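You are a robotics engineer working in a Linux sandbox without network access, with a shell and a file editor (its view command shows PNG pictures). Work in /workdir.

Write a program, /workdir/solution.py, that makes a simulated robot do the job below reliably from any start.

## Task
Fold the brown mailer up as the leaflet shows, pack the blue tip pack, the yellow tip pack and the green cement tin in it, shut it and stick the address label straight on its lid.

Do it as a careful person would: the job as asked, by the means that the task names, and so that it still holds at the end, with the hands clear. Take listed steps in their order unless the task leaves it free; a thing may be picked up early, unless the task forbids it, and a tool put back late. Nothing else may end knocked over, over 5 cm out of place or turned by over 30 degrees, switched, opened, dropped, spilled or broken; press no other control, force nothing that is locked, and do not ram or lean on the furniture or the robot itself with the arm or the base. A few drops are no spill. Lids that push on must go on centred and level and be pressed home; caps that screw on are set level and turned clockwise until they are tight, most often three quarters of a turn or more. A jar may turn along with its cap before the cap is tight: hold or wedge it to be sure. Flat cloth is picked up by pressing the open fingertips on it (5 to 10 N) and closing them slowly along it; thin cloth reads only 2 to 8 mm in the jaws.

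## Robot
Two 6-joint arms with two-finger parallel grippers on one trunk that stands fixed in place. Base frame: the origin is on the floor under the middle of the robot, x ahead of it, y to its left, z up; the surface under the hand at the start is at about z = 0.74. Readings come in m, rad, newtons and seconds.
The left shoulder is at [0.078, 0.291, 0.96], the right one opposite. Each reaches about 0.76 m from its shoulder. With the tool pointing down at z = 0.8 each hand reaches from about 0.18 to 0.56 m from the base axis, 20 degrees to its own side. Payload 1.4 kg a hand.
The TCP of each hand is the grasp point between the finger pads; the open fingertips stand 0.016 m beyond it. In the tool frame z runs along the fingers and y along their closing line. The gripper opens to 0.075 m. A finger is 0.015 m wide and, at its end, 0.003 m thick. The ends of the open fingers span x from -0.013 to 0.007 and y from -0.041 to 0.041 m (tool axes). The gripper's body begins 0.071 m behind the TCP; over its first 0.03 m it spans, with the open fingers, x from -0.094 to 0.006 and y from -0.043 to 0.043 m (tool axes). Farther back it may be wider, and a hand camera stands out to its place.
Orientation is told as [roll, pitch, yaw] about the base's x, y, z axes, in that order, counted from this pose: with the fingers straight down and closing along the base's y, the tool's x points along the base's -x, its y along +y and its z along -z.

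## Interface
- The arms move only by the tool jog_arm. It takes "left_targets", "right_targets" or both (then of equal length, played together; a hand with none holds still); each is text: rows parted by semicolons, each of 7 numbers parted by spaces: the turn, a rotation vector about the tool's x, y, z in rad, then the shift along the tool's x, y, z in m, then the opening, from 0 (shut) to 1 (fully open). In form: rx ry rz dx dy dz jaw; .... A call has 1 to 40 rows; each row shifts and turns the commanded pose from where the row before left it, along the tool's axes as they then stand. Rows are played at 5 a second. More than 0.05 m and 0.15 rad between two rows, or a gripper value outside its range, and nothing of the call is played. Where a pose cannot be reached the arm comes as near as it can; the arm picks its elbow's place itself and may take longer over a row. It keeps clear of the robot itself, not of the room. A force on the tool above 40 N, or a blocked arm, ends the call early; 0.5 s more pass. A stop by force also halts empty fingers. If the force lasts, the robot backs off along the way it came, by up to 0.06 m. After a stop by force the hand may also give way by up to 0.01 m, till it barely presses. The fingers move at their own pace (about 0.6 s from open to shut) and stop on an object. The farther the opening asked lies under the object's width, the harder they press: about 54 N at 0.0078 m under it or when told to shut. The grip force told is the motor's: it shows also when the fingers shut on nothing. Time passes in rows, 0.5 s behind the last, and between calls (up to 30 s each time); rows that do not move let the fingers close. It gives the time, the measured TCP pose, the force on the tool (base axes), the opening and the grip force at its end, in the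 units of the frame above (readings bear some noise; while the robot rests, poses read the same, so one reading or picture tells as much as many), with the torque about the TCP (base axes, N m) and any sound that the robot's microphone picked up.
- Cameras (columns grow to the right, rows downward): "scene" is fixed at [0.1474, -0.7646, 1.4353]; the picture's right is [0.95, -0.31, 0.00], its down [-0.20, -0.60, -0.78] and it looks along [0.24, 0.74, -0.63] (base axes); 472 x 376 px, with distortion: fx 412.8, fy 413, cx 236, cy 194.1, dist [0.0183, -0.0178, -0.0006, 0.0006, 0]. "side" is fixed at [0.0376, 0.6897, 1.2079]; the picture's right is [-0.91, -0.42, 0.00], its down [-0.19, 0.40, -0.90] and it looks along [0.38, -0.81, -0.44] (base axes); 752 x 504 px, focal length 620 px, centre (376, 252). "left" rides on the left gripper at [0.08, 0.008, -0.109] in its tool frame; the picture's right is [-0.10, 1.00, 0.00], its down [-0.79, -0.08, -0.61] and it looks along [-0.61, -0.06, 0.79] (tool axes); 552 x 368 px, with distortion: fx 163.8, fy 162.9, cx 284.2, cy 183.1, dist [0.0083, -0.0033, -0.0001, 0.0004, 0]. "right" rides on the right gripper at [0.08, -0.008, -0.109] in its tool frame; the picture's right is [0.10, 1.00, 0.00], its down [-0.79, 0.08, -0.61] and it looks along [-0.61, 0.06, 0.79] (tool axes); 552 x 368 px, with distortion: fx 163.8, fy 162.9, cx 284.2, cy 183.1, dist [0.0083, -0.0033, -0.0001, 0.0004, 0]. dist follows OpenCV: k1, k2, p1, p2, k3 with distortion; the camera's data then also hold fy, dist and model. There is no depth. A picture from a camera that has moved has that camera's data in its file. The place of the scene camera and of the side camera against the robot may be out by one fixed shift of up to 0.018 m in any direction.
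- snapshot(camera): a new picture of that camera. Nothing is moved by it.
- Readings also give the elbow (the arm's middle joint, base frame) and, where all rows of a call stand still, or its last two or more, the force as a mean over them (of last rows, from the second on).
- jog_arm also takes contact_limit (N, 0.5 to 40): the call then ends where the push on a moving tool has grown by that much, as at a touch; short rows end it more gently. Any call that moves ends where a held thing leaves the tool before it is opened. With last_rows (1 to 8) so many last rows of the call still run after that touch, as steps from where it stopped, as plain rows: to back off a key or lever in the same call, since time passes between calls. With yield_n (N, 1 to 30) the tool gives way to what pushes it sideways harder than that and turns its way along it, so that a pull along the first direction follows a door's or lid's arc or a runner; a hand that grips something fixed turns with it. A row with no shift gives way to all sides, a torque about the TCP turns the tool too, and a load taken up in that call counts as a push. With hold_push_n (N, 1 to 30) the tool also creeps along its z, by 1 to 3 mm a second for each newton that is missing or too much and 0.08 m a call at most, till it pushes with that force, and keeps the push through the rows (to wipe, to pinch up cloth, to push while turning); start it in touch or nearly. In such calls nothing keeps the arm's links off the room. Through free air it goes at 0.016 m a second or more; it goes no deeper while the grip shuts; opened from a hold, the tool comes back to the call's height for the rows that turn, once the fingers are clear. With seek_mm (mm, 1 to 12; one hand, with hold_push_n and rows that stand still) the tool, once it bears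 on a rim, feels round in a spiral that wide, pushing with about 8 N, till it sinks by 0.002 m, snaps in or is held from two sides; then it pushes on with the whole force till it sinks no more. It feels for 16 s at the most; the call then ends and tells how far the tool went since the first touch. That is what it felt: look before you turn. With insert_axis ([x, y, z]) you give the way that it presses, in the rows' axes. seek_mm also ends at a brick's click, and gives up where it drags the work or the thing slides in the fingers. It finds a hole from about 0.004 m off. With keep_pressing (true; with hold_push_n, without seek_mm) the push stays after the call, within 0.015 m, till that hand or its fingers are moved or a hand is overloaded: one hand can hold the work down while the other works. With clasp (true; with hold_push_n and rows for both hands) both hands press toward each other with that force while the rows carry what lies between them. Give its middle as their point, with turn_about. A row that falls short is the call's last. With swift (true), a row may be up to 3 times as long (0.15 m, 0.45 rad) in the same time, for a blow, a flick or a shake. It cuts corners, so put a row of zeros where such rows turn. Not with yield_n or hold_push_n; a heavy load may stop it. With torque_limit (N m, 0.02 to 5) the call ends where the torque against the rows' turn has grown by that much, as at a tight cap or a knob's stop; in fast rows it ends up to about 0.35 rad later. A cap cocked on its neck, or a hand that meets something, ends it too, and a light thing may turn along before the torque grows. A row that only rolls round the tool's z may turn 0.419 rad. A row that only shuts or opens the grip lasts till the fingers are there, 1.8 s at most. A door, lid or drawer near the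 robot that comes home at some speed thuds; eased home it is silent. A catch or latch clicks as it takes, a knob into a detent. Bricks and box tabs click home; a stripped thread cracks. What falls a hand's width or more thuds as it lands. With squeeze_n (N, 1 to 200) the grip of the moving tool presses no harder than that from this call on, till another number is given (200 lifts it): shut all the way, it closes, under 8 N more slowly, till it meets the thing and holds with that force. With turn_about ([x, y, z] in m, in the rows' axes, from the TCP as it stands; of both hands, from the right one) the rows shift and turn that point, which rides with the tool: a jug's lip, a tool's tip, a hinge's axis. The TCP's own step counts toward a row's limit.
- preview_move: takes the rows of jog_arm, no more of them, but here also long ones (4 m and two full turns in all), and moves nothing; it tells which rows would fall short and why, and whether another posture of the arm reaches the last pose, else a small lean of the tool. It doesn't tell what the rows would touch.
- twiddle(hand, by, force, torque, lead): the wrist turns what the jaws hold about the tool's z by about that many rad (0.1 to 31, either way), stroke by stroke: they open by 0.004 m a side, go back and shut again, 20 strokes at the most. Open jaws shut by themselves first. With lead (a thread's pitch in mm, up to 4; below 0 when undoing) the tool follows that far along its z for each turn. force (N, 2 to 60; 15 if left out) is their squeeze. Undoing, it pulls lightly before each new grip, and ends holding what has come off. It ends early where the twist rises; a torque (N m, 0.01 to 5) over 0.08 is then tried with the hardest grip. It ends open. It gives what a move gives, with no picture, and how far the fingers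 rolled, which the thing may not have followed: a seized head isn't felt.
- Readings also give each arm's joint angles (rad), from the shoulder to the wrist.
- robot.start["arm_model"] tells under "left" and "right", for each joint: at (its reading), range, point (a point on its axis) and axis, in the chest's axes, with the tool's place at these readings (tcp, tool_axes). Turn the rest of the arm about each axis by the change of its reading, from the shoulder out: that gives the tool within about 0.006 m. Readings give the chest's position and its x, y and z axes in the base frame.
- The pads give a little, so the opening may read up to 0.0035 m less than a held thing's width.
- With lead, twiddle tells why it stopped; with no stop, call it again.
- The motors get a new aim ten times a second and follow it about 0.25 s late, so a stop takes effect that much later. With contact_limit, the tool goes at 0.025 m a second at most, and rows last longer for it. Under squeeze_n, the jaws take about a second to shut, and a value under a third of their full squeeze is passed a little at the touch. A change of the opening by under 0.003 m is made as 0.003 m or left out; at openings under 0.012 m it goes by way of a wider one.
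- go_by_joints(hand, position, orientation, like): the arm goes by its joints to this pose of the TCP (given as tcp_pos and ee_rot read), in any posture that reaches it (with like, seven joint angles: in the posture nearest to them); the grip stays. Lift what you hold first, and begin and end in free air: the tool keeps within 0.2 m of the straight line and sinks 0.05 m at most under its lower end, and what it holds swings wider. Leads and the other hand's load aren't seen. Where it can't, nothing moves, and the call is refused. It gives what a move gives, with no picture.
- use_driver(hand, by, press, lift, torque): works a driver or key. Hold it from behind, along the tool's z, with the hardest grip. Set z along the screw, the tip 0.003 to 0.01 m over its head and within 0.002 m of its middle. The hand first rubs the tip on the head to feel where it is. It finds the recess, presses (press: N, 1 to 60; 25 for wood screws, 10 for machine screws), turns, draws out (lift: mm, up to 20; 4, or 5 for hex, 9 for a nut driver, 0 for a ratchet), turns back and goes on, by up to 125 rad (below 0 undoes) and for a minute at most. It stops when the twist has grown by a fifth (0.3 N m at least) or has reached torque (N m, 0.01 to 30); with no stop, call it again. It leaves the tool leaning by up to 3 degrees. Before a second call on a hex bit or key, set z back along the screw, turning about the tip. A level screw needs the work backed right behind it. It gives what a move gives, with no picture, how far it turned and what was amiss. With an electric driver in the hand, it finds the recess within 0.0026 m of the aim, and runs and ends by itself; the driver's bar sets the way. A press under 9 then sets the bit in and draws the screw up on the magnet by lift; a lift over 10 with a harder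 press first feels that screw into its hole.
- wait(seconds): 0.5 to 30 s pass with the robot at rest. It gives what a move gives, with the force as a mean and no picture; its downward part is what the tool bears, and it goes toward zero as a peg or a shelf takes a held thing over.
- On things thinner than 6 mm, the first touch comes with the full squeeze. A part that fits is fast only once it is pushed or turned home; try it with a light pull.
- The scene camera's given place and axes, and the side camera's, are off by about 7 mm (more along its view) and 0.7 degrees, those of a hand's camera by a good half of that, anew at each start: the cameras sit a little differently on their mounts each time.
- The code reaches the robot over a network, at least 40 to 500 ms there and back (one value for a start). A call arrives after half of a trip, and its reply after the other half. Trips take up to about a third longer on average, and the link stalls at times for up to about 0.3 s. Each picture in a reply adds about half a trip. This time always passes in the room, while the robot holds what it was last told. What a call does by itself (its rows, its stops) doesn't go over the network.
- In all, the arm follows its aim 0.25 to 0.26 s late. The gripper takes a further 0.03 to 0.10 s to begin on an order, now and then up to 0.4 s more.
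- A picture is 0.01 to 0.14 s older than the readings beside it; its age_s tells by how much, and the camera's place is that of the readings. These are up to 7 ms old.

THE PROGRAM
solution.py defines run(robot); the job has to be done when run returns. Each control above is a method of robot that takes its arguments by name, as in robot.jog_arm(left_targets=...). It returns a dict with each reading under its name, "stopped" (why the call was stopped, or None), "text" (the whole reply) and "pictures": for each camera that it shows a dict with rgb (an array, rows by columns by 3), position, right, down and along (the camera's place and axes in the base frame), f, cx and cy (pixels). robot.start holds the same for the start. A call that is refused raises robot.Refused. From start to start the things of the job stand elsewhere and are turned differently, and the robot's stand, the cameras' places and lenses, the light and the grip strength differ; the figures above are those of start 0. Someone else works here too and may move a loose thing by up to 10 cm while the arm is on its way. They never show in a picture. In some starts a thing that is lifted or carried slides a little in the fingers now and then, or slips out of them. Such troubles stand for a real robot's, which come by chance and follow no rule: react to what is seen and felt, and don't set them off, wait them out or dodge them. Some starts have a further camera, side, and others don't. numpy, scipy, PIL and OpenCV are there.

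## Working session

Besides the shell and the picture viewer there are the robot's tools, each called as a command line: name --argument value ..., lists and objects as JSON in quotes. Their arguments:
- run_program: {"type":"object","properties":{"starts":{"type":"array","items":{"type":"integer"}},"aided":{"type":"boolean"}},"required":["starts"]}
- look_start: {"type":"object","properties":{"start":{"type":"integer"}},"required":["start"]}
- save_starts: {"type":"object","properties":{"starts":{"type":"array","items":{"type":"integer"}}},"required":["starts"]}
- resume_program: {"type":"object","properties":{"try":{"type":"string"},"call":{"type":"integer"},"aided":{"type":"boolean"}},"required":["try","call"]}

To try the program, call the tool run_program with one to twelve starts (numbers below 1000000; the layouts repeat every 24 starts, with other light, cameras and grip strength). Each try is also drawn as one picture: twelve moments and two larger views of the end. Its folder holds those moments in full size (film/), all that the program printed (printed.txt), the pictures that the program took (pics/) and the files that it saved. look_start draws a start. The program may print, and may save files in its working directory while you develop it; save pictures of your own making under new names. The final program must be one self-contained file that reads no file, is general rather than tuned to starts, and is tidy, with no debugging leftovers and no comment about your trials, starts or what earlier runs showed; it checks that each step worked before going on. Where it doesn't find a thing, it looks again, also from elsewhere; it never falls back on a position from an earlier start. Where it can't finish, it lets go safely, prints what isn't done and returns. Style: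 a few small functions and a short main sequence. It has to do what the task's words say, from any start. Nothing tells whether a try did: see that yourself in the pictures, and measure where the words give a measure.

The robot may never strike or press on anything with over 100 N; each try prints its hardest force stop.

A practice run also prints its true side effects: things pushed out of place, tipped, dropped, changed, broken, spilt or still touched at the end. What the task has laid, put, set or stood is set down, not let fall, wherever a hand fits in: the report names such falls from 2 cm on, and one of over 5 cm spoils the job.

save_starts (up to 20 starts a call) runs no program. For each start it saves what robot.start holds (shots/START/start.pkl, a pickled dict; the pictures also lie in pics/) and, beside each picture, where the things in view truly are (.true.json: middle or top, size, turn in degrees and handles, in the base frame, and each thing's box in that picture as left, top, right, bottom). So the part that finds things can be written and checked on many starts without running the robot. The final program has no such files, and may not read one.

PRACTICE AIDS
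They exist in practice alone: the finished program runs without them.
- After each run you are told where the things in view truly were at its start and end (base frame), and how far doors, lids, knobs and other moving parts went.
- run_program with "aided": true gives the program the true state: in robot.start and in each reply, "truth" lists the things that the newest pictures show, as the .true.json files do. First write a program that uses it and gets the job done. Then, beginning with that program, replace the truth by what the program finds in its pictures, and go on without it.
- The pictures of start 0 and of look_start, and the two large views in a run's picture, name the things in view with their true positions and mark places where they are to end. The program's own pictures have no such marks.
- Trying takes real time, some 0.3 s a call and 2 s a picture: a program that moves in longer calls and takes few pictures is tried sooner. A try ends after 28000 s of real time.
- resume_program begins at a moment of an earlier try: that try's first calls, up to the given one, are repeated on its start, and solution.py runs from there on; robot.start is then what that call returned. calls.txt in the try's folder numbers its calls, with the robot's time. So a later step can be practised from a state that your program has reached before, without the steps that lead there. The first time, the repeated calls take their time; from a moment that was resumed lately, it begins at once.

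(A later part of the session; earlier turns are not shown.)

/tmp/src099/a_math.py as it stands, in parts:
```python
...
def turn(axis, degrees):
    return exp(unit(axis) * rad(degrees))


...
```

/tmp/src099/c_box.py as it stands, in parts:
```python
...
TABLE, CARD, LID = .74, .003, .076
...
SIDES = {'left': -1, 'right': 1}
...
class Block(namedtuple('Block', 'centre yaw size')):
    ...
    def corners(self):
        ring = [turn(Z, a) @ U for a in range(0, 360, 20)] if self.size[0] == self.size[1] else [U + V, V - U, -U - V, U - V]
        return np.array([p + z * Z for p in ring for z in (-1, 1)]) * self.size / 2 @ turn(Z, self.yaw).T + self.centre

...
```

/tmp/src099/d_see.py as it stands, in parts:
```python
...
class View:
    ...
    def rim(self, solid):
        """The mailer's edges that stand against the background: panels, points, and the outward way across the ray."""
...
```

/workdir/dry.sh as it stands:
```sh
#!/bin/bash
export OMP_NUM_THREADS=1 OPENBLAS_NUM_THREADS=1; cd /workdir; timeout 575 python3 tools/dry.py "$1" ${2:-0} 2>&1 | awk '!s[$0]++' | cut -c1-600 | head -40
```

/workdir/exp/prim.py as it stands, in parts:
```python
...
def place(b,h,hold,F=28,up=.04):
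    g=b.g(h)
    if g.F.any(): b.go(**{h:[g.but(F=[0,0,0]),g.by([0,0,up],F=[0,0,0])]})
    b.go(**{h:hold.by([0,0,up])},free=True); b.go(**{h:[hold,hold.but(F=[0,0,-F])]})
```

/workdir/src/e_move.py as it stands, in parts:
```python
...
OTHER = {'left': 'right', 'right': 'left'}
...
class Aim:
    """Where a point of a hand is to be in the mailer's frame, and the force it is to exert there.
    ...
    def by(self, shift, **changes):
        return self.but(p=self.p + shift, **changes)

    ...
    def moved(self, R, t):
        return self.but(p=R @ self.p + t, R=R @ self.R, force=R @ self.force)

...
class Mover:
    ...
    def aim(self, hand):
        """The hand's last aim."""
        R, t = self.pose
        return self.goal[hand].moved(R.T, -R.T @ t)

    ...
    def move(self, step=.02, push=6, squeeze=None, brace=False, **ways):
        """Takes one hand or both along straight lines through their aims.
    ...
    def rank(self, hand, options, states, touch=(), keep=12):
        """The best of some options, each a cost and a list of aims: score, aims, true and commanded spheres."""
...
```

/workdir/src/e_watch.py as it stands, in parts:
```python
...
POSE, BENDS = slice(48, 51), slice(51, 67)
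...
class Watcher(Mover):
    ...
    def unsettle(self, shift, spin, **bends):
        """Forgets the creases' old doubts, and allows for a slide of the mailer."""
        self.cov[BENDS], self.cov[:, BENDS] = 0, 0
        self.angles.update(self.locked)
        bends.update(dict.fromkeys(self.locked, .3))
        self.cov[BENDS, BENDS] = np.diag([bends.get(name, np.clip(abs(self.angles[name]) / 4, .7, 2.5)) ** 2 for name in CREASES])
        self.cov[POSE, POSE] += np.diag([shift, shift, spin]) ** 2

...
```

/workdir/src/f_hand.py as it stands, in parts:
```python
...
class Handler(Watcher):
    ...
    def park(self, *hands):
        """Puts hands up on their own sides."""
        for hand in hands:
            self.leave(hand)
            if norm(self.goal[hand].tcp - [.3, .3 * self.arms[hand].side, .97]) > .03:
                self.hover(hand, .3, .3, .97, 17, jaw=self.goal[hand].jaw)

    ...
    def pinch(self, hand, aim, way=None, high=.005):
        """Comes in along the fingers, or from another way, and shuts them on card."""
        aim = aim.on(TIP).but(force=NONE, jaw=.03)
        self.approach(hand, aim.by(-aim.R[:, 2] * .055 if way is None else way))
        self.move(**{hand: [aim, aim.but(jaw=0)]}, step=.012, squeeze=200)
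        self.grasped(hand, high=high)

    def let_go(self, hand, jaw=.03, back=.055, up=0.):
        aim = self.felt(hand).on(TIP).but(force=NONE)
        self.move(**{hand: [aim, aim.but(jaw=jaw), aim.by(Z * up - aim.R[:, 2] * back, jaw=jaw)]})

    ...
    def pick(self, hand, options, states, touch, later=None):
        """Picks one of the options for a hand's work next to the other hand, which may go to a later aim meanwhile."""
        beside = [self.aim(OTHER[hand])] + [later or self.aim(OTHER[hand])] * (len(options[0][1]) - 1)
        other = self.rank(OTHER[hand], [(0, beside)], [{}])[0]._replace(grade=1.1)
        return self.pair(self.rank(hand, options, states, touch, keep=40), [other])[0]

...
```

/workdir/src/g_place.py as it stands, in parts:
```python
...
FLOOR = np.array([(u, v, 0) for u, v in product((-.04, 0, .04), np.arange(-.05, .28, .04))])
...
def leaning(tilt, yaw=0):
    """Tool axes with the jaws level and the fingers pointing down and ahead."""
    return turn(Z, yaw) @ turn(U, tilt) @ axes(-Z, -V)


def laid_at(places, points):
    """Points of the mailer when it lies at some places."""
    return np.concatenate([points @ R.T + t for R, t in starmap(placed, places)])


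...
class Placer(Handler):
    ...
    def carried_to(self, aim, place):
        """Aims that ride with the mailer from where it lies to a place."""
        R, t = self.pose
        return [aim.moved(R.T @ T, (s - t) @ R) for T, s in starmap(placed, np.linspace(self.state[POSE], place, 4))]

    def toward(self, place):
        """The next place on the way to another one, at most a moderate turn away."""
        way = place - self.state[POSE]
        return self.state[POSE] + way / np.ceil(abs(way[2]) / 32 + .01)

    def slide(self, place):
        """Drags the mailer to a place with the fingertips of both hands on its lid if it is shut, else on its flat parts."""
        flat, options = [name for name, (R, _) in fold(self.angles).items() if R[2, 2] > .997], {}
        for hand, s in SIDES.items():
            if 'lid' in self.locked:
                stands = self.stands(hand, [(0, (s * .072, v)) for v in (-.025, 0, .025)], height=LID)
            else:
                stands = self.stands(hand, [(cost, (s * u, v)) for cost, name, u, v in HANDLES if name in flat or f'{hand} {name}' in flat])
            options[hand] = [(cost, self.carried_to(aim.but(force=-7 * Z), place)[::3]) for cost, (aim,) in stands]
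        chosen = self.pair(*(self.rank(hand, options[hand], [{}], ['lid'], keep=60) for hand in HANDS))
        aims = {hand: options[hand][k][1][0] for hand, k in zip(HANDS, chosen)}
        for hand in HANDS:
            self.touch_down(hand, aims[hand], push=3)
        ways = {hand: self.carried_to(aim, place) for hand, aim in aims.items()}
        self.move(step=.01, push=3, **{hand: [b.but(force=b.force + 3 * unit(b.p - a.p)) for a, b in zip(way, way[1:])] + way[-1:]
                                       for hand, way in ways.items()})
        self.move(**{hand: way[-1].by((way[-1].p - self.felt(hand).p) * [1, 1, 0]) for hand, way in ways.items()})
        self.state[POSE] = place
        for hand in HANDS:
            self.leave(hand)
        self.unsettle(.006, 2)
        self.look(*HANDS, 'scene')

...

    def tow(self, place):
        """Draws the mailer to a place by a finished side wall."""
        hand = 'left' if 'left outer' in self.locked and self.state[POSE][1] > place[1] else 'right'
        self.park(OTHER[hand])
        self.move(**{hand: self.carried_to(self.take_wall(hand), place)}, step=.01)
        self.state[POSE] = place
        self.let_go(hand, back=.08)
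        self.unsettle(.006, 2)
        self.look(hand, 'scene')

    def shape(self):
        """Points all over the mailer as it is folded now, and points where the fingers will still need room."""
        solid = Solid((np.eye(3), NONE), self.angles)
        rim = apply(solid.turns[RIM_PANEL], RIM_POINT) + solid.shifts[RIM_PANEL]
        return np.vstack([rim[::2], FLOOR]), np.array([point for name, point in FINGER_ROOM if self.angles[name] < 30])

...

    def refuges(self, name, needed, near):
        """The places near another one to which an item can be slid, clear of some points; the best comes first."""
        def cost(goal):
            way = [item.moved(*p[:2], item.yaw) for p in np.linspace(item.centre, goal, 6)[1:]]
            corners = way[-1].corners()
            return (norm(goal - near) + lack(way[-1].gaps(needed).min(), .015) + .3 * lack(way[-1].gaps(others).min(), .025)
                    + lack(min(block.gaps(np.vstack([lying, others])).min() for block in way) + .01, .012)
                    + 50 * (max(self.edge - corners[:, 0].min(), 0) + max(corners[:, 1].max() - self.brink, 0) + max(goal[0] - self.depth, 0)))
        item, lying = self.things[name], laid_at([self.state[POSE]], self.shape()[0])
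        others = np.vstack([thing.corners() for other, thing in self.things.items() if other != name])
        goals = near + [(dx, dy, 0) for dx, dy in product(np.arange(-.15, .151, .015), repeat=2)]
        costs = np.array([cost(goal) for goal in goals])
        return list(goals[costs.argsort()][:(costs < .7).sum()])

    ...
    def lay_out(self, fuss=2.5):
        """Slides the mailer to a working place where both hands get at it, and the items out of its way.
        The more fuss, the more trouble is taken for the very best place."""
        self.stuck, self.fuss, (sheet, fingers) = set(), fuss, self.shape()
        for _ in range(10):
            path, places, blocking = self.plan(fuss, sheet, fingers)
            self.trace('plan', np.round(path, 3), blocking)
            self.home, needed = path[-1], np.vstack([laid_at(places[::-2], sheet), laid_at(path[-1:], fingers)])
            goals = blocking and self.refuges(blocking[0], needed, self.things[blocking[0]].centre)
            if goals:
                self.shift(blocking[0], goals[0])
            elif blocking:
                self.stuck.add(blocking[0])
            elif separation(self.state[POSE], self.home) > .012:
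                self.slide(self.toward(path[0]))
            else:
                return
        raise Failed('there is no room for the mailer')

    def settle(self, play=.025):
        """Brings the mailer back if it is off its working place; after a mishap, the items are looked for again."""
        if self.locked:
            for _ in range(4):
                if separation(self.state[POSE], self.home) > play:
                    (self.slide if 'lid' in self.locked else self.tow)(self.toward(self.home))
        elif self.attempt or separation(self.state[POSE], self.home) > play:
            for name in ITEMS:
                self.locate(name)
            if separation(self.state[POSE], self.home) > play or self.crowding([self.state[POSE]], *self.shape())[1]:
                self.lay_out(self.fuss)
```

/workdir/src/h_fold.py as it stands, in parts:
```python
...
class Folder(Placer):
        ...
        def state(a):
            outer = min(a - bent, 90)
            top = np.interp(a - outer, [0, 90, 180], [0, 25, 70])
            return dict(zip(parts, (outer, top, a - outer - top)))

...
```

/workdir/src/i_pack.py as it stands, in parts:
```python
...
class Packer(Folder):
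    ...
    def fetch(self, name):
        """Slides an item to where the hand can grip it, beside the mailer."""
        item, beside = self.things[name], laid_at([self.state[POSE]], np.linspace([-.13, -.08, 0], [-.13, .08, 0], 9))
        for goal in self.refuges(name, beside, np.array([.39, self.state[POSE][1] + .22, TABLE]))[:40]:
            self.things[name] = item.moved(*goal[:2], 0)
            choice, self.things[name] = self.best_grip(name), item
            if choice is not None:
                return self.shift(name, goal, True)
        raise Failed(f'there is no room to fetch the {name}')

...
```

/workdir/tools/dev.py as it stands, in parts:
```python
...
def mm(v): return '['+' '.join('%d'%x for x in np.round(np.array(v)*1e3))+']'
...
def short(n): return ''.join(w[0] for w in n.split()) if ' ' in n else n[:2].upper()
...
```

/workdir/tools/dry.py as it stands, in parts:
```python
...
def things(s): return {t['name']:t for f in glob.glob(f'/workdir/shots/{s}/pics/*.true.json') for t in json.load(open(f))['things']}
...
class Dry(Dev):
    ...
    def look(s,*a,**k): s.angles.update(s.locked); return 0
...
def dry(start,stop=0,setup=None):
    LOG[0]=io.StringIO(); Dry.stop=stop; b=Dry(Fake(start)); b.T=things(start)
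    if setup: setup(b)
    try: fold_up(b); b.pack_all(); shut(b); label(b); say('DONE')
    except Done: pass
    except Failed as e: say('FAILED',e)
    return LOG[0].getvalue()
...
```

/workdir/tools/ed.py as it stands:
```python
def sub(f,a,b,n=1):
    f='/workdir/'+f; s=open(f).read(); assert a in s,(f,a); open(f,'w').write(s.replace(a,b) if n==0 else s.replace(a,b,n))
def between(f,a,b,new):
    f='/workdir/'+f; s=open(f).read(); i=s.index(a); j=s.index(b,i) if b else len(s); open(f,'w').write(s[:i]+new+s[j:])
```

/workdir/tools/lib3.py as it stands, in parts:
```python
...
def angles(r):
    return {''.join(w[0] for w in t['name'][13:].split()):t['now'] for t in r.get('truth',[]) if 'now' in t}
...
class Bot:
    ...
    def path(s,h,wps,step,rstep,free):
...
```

```bash
cd /workdir && cat > /tmp/e.py <<'E'
from ed import *
between('src/g_place.py',"    def tow(self, place):","    def shape(self):",'''    def take_ear(self, hand):
        """Pinches an ear that stands on the flat back wall."""
        grips = [Aim([SIDES[hand] * .095, .092, .028], leaning(tilt), force=-1.5 * Z) for tilt in range(10, 31, 5)]
        grip = grips[self.pick(hand, [(k / 50, [grip]) for k, grip in enumerate(grips)], [{}], [hand + ' back ear'])]
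        self.pinch(hand, grip)
        return grip

    def tow(self, place):
        """Draws the mailer to a place by a finished side wall, or else by an ear."""
        hand = 'left' if self.state[POSE][1] > place[1] and ('left outer' in self.locked or not self.locked) else 'right'
        self.park(OTHER[hand])
        self.move(**{hand: self.carried_to((self.take_wall if self.locked else self.take_ear)(hand), place)}, step=.01)
        self.state[POSE] = place
        self.let_go(hand, back=.08)
        self.unsettle(.006, 2)
        self.look(hand, 'scene')

    def bring(self, place):
        """Moves the mailer toward a place, by at most a moderate turn."""
        way = place - self.state[POSE]
        standing = 'lid' not in self.locked and min(self.angles['left outer'], self.angles['right outer']) > 20
        (self.tow if standing else self.slide)(self.state[POSE] + way / np.ceil(abs(way[2]) / 32 + .01))

''')
between('src/g_place.py',"    def toward(self, place):","    def slide(self, place):","")
sub('src/g_place.py',"self.slide(self.toward(path[0]))","self.bring(path[0])")
sub('src/g_place.py',"(self.slide if 'lid' in self.locked else self.tow)(self.toward(self.home))","self.bring(self.home)")
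E
PYTHONPATH=tools python3 /tmp/e.py && grep -n "toward(self\|self.toward\|self.slide\|self.tow\|settle" src/[i-k]*.py; ./dry.sh '[3,7,9,12,16,18]' 21; cat src/j_shut.py src/k_label.py
```

```text
src/i_pack.py:62:            self.settle()
src/j_shut.py:38:        self.settle(.01)
src/j_shut.py:71:        self.settle()
src/k_label.py:60:        self.settle(.015)
3 (29s) .405,-.090,-90 .405,-.060,-90 @12 q0.05 @16 FAILED 266 there is no room to fetch the yellow tip pack
7 (41s) .445,-.010,-90 .405,-.010,-90 @16 shift btp [739 276] [390 210]
9 (44s) .455,-.120,-90 .405,-.040,-90 
12 (38s) .425,-.090,-90 .405,-.010,-90 
16 (47s) .395,.090,-90 .395,.060,-90 @3 shift ytp [534 247] [549 292] @12 travel l 0.1 q [-7 127] [-7 127] [27 179]
18 (39s) .425,.070,-85 .405,-.000,-90 @3 shift ytp [604 212] [694 242] @16 shift ytp [694 242] [390 220]


# ---------------------------------------------------------------- shutting

class Shutter(Packer):
    def hold_tuck(self, hand):
        """Pinches the tuck flap from the side and presses the mailer down by it. Gives the aims that turn the flap."""
        def at(slant, a):
            aim = pinch_on('tuck', (s * .057, .272), -s * U, -s, s * slant, {**self.angles, 'tuck': a})
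            return aim.on(TIP - .018 * aim.R.T @ crease('tuck', self.angles, a)[2]).but(force=V * a / 60 - 8 * Z)
        s, start, slants = SIDES[hand], self.angles['tuck'], range(20, 71, 10)
        marks, beside = np.linspace(start, 84 if hand == 'right' else start, 4), s * .05 * U
        options = [(abs(slant - 45) / 300, [at(slant, start).by(beside)] + [at(slant, a) for a in marks]) for slant in slants]
        at = partial(at, slants[self.pick(hand, options, [{'tuck': a} for a in (start, *marks)], ['tuck'])])
        self.pinch(hand, at(start), way=beside)
        self.move(**{hand: at(start)})
        return at

    def bend_wing(self, hand, angle=165):
        """Sweeps a wing forward and over, so that it stays square to the lid."""
        def at(pad, a):
            return pad(a, np.interp(a, [0, 60], [60, 38]), .015)
        name = hand + ' wing'
        start, (out, up) = self.angles[name], crease(name, self.angles, 0)[2:]
        pads, marks = pads_along(name, self.angles, [(0, SIDES[hand] * -.008)]), np.linspace(start, angle, 6)
        at = partial(at, pads[self.pick(hand, [(cost, [at(pad, a) for a in marks]) for cost, pad in pads],
                                        [{name: a} for a in marks], [name, 'lid'])][1])
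        behind = at(start).by(-crease(name, self.angles)[3] * .008)
        self.approach(hand, behind.by(out * .045))
        self.move(**{hand: [behind, at(start)]}, step=.012)
        self.follow(hand, at, steps(start, angle, 22), 12)
        self.trace('over', hand)
        self.move(**{hand: [at(a) for a in steps(angle, 85, 10)] + [at(85).by(out * .008 + up * .04)]})
        self.check(name, 86, 70)

    def bend_right_wing(self):
        self.home = MIDWAY
        self.settle(.01)
        self.park('right')
        self.look('left', 'scene', spans={'lid': (-5, 20)})
        self.hold_tuck('left')
        self.bend_wing('right')
        self.let_go('left')

    def turn_tuck(self):
        """The right hand holds the tuck flap while the left wing is bent, then turns it forward and keeps it so."""
        at = self.hold_tuck('right')
        if self.angles['left wing'] < 70:
            self.bend_wing('left')
        self.move(right=[at(a) for a in steps(self.angles['tuck'], 84, 8)])
        self.trace('turned', 'right')
        self.angles['lid'] += 6
        self.check('tuck', 78, 58, lid=(-5, 25))

    def corner(self, lid, tuck):
        """Where the near fingertip bears on the tuck flap, the lid's front corner, and where the far tip bears on the lid."""
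        crest, _, way, inside = crease('tuck', {**self.angles, 'lid': lid}, tuck)
        along, under = crease('lid', self.angles, lid)[2:]
        return crest + way * .035 - inside * CARD / 2, crest - under * CARD / 2, crest - along * .027 - under * CARD / 2

    def forked(self, u, swing, lid, tuck, play=.008):
        """The near fingertip on the tuck flap, and the far finger behind the lid."""
        near, *behind = self.corner(lid, tuck)
        R = turn(U, max(lid, 22)) @ turn(V, swing) @ axes(-Z, U * np.sign(u))
        far = np.sign(R[1, 1])
        span = ((behind - near) @ R[:, 1] * far).max() + play
        return Aim(near + u * U, R, span, -Z * np.interp(tuck, [50, 100], [0, 5]), finger=-far)

    def shut_lid(self):
        """Folds the tuck flap in between two fingers, and swings the lid down until the flap is behind the front wall."""
        self.settle()
        self.park('right')
        if self.angles['tuck'] < 60:
            self.turn_tuck()
        lid, tuck = self.angles['lid'], self.angles['tuck']
        leant, held = max(lid, 4), max(lid, 22)
        marks = [(lid, tuck), (leant, 90), (leant, 120), (held, 140, 0), (68, 140, 0)]
        ways = list(product((-.02, -.04, -.055), (0, -12, -24, -36)))
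        options = [(abs(swing) / 200, [self.forked(u, swing, *m) for m in marks]) for u, swing in ways]
        aside = self.aim('right').by(U * .15 * self.goal['right'].force.any())
        way = ways[self.pick('left', options, [{'lid': m[0], 'tuck': m[1]} for m in marks], ['lid', 'tuck'], aside)]
        at = partial(self.forked, *way)
        self.approach('left', at(lid, tuck, .014).by(turn(U, lid) @ [0, .004, .03]))
        self.move(left=[at(lid, tuck, .014).by(Z * .006, force=NONE), at(lid, tuck, .012).but(force=-2 * Z)], step=.008)
        self.trace('landed', 'left')
        if self.goal['right'].force.any():
            self.let_go('right', .014, .08)
            self.park('right')
        self.follow('left', partial(at, leant), steps(tuck, 120, 22))
        self.move(left=[at(max(lid, 12), 130, .004), at(held, 140, 0)], step=.01, squeeze=200)
        self.angles.update(lid=held, tuck=140)
        self.trace('sandwich', 'left')
        hinge, grip = crease('lid', self.angles)[0], self.felt('left')
        self.move(left=[grip.turned(hinge, U, a - held).but(force=-Z * np.interp(a, [26, 45], [6, 3])) for a in steps(held, 68, 6)], step=.01)
        self.trace('swung', 'left')
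        self.press_lid(way[0], turn(U, -22) @ at(0, 0).R)
        self.angles.update(lid=90, tuck=89)
        self.look('left', *self.fixed, spans={'lid': (30, 92)})
        if self.angles['lid'] < 85:
            raise Failed('the lid has not stayed shut')
        self.locked.update(dict.fromkeys(flap('lid'), 90))

    def press_lid(self, u, upright):
        """Lets the tuck flap spring against the front wall, and pushes the lid home with the far finger."""
        def at(lid, tilt, jaw, force=4):
            return Aim(self.corner(lid, 0)[2] + u * U, turn(U, tilt) @ upright, jaw, -force * Z, finger=np.sign(upright[1, 1]))

        def easing(tuck):
            near, _, far = self.corner(68, tuck)
            return at(68, deg(np.arctan2((far - near)[2], (far - near)[1])), norm(far - near) if tuck > 120 else .036)
        self.move(left=[easing(a) for a in (138, 125, 110)] + [at(68, 14, .038)], step=.01)
        self.trace('upright', 'left')
        self.move(left=at(68, 14, .07))
        self.trace('opened', 'left')
        self.move(left=[at(a, 14, .07, 5) for a in steps(68, 90, 4)], step=.004)
        self.move(left=[at(90, 14, .07, 15)] * 2, push=3)
        self.trace('closed', 'left')
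        self.leave('left')


# ---------------------------------------------------------------- the label

BITE, LIP, LABEL_AT = .012, .03, .02
LAYING = {1: MIDWAY, -1: np.array([.44, -.02, -42])}


def slanting(yaw, pitch, flip):
    """Tool axes with one finger above the other, pointing ahead and down; flip tells the camera's side."""
    return turn(Z, yaw) @ turn(U, -pitch) @ axes(V, U * flip)


def laid(flip, pitch, slope, slip=NONE):
    """The pinch when the label's far edge is in its place on the lid and its body slopes up from there."""
    def rise(a):
        return Z * np.sin(rad(a)) - V * np.cos(rad(a))
    length = SIZES[LABEL][1]
    far = [LABEL_AT, length / 2 - .001 - slope / 8000, LID + .0005]
    return Aim(far + (length - LIP) * rise(slope) + (LIP - BITE) * rise(pitch), slanting(0, pitch, flip) @ turn(V, -slip[2]),
               point=TIP + [slip[0], 0, slip[1]])


def hanging(hand, slip):
    """The corners of the label's body in a hand. It has slipped along the tool's x and z, is spun in the jaws, and droops."""
    R = hand.R @ turn(V, slip[2])
    fold_ = hand.tcp + hand.R @ (TIP + [slip[0], 0, slip[1]]) + R[:, 2] * (LIP - BITE)
    way = R[:, 2] * np.cos(rad(slip[3])) - R[:, 1] * np.sign(R[2, 1]) * np.sin(rad(slip[3]))
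    return np.array([fold_ + R[:, 0] * side * SIZES[LABEL][0] / 2 + way * far for side in (-1, 1) for far in (0, SIZES[LABEL][1] - LIP)])


class Labeller(Shutter):
    def lifting(self, flip, pitch, lift):
        """The lower finger under the label's free end, which it has lifted by an angle."""
        centre, yaw = self.place_of(LABEL)
        R, way = slanting(yaw, pitch, flip), turn(Z, yaw) @ V
        edge = centre - way * (SIZES[LABEL][1] / 2 - LIP + LIP * np.cos(rad(lift))) + Z * LIP * np.sin(rad(lift))
        return Aim(edge, R, np.interp(pitch, [25, 60], [.028, .05]), point=TIP - BITE * Z, finger=-np.sign(R[:, 1] @ (Z + way)))

    def below(self, flip, pitch, back=0.):
        aim = self.lifting(flip, pitch, 0)
        return aim.by(-Z * np.interp(pitch, [25, 80], [.008, .003]) - back * np.cos(rad(pitch)) ** .5 * unit(aim.R[:, 2] * [1, 1, 0]))

    def best_lift(self, flips):
        """The side for the camera and the pitch with which the hand gets at the label best."""
        ways = list(product(flips, range(25, 85, 5)))
        options = [(pitch / 100 + (flip < 0) * .15, [self.below(flip, pitch, .025), self.below(flip, pitch),
                                                     self.lifting(flip, pitch, pitch).but(jaw=0)]) for flip, pitch in ways]
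        best = self.rank('right', options, [{}], [LABEL, 'feeder'])[0]
        self.trace('pair', best, best)
        self.trace('lift', *ways[best.index])
        return ways[best.index]

    def present_lid(self):
        """Turns the mailer so that the hand can lay the label on it the way it has to take it."""
        self.park(*HANDS)
        self.locate(LABEL)
        self.flip = self.best_lift(LAYING)[0]
        self.home = LAYING[self.flip]
        self.settle(.015)

    def take_label(self):
        """Lifts the label's free end with the lower finger, pinches it and peels the label off."""
        self.park(*HANDS)
        self.locate(LABEL)
        way = flip, pitch = self.best_lift([self.flip])
        self.approach('right', self.below(*way, .025).by(Z * .04), look=False)
        self.sight('right', LABEL)
        self.move(right=[self.below(*way, .025), self.below(*way)], step=.01)
        self.move(right=[self.lifting(*way, a) for a in steps(0, .6 * pitch, 8)], step=.004)
        held = self.lifting(*way, .7 * pitch).but(jaw=0)
        self.move(right=[held] * 4, squeeze=20)
        self.loads['right'] = Load(self.goal['right'], -1, .003)
        self.move(right=held.by(unit(held.R[:, 2] * [1, 1, 0]) * .024 + Z * .09), step=.008)

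    def label_slip(self):
        """Looks how the label hangs in the hand."""
        (R, t), hand, guess = self.pose, self.felt('right').moved(*self.pose), [0, 0, 0, 14]
        corners = (hanging(hand, guess) - t) @ R
        normal = unit(np.cross(corners[1] - corners[0], corners[2] - corners[0]))
        views = [self.watch('left', corners.mean(0), normal * np.sign(normal[2])), *map(self.view, self.fixed)]
        seeds = [matched(LABEL, views, partial(hanging, hand), [0, 0, spin, 14], [1, 1, 600, 600], .005) for spin in (-12, 0, 12)]
        slip = max(seeds, key=lambda found: found[1])[0]
        for width in .0025, .0015:
            slip, score = matched(LABEL, views, partial(hanging, hand), slip, [1, 1, 600, 600], width)
        self.trace('slip', slip * [1e3, 1e3, 1, 1], score)
        if score < 300:
            self.unload('right')
            raise Failed('the label is not in the hand')
        return slip

    def stick_label(self):
        """Lays the label on the lid, pins it there with the other hand and draws the fingers off it."""
        if not self.carries('right'):
            self.take_label()
        self.look('left', *self.fixed)
        pitches, stands = (22, 26, 30, 35, 40, 45), self.stands('left', [(0, (LABEL_AT, v)) for v in (.03, .042)], height=LID)
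        pins = [(cost, [aim.but(force=-14 * Z)] * 2 + [aim.by(Z * .07 - U * .12, force=NONE)]) for cost, (aim,) in stands]
        ways = [partial(laid, self.flip, pitch) for pitch in pitches]
        options = [(pitch / 100, [at(0), at(0).by(-V * .04), at(40)]) for pitch, at in zip(pitches, ways)]
        choice, pin = self.pair(self.rank('right', options, [{}], ['lid', 'front', 'tuck']), self.rank('left', pins, [{}], ['lid'], keep=100))
        self.approach('right', ways[choice](40).by(Z * .03))
        at = partial(ways[choice], slip=self.label_slip())
        self.approach('left', pins[pin][1][2], look=False)
        self.move(right=[at(a) for a in steps(40, -1, 5)], step=.005)
        self.trace('laid', 'right')
        self.unload('right')
        self.touch_down('left', pins[pin][1][0], look=False)
        free = at(-1).on(TIP, -np.sign(at(0).R[2, 1])).but(jaw=.012)
        self.move(right=[free, free, free.by(-V * .045)], step=.004)
        self.move(right=free.by(-V * .045 + Z * .05))
        self.leave('left')

    def press_label(self):
        """Presses the label on, row by row."""
        rows = [Aim([LABEL_AT, v, LID], leaning(25, -25 if self.flip > 0 else -45), .04, -7 * Z, HEEL) for v in np.linspace(.047, -.047, 8)]
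        self.park('right')
        self.approach('left', rows[0].by(Z * .03))
        self.move(left=[aim for row in rows for aim in (row.by(Z * .004, force=NONE), row.but(force=NONE), row, row,
                                                        row.by(Z * .007, force=NONE))], push=4)
        self.move(left=self.aim('left').by(Z * .04))
```

```bash
cd /workdir && cat > /tmp/t.py <<'E'
exec(open('/workdir/tools/dry.py').read().split("if __name__")[0])
def f(s,name):
    print(s.state[POSE],s.edge,s.brink,s.depth,{short(n):(mm(b.centre),round(b.yaw)) for n,b in s.things.items()})
    item=s.things[name]; beside=laid_at([s.state[POSE]], np.linspace([-.13, -.08, 0], [-.13, .08, 0], 9))
    R=s.refuges(name, beside, np.array([.39, s.state[POSE][1] + .22, TABLE])); print(len(R),[mm(r[:2]) for r in R[:12]])
    for g in [item.centre]+R[:3]:
        s.things[name]=item.moved(*g[:2],0)
        try: b=s.rank('left',[(abs(tilt - 30) / 100, [aim, aim.by(Z * .06)]) for aim, tilt in s.grips(name)],[{}],[name])[0]; print(b.index,b.margins*1e3)
        except Failed as e: print(e)
    raise Done
Dry.fetch=f
dry(3)
E
python3 /tmp/t.py
```

```text
[  0.41   0.   -90.  ] 0.2623941943459384 0.22199573546437892 0.7196339925116243 {'al': ('[447 -474 815]', -85), 'ytp': ('[520 126 749]', -113)}
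20 ['[540 160]', '[540 145]', '[525 115]', '[540 130]', '[525 100]', '[540 115]', '[525 85]', '[540 100]', '[540 85]', '[540 175]', '[525 175]', '[510 85]']
0 [971.89  31.88 182.74  -9.51 150.19]
0 [966.47  31.88 202.74  -4.32 128.05]
0 [948.14  31.88 202.74  -8.9  128.76]
1 [1049.71   30.98  188.47  -11.57  151.99]
```

```bash
cd /workdir && cat > /tmp/e.py <<'E'
from ed import *
sub('src/g_place.py',"    def refuges(self, name, needed, near):","    def refuges(self, name, needed, near, square=False):")
sub('src/g_place.py',"way = [item.moved(*p[:2], item.yaw) for p in np.linspace(item.centre, goal, 6)[1:]]",
 "way = [item.moved(*p) for p in np.linspace([*item.centre[:2], yaw], [*goal[:2], 0 if square else yaw], 6)[1:]]")
sub('src/g_place.py',"        others = np.vstack([thing.corners() for other","        yaw = (item.yaw + 90) % 180 - 90\n        others = np.vstack([thing.corners() for other")
sub('src/g_place.py',"        return np.vstack([rim[::2], FLOOR]), np.array(","        floor = FLOOR[FLOOR[:, 1] < (1 if self.angles['back'] < 30 else .05)]\n        return np.vstack([rim[::2], floor]), np.array(")
sub('src/i_pack.py',"+ .22, TABLE]))[:40]","+ .22, TABLE]), True)[:40]")
E
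PYTHONPATH=tools python3 /tmp/e.py && ./dry.sh '[3,9]' 16 && ./mk.sh "tries=2,peek=1,fine=(12,)"
```

```text
3 (32s) .405,-.090,-90 .405,-.060,-90 @12 q0.05 @16 shift ytp [520 126] [390 190]
9 (37s) .455,-.120,-90 .405,-.040,-90 
```

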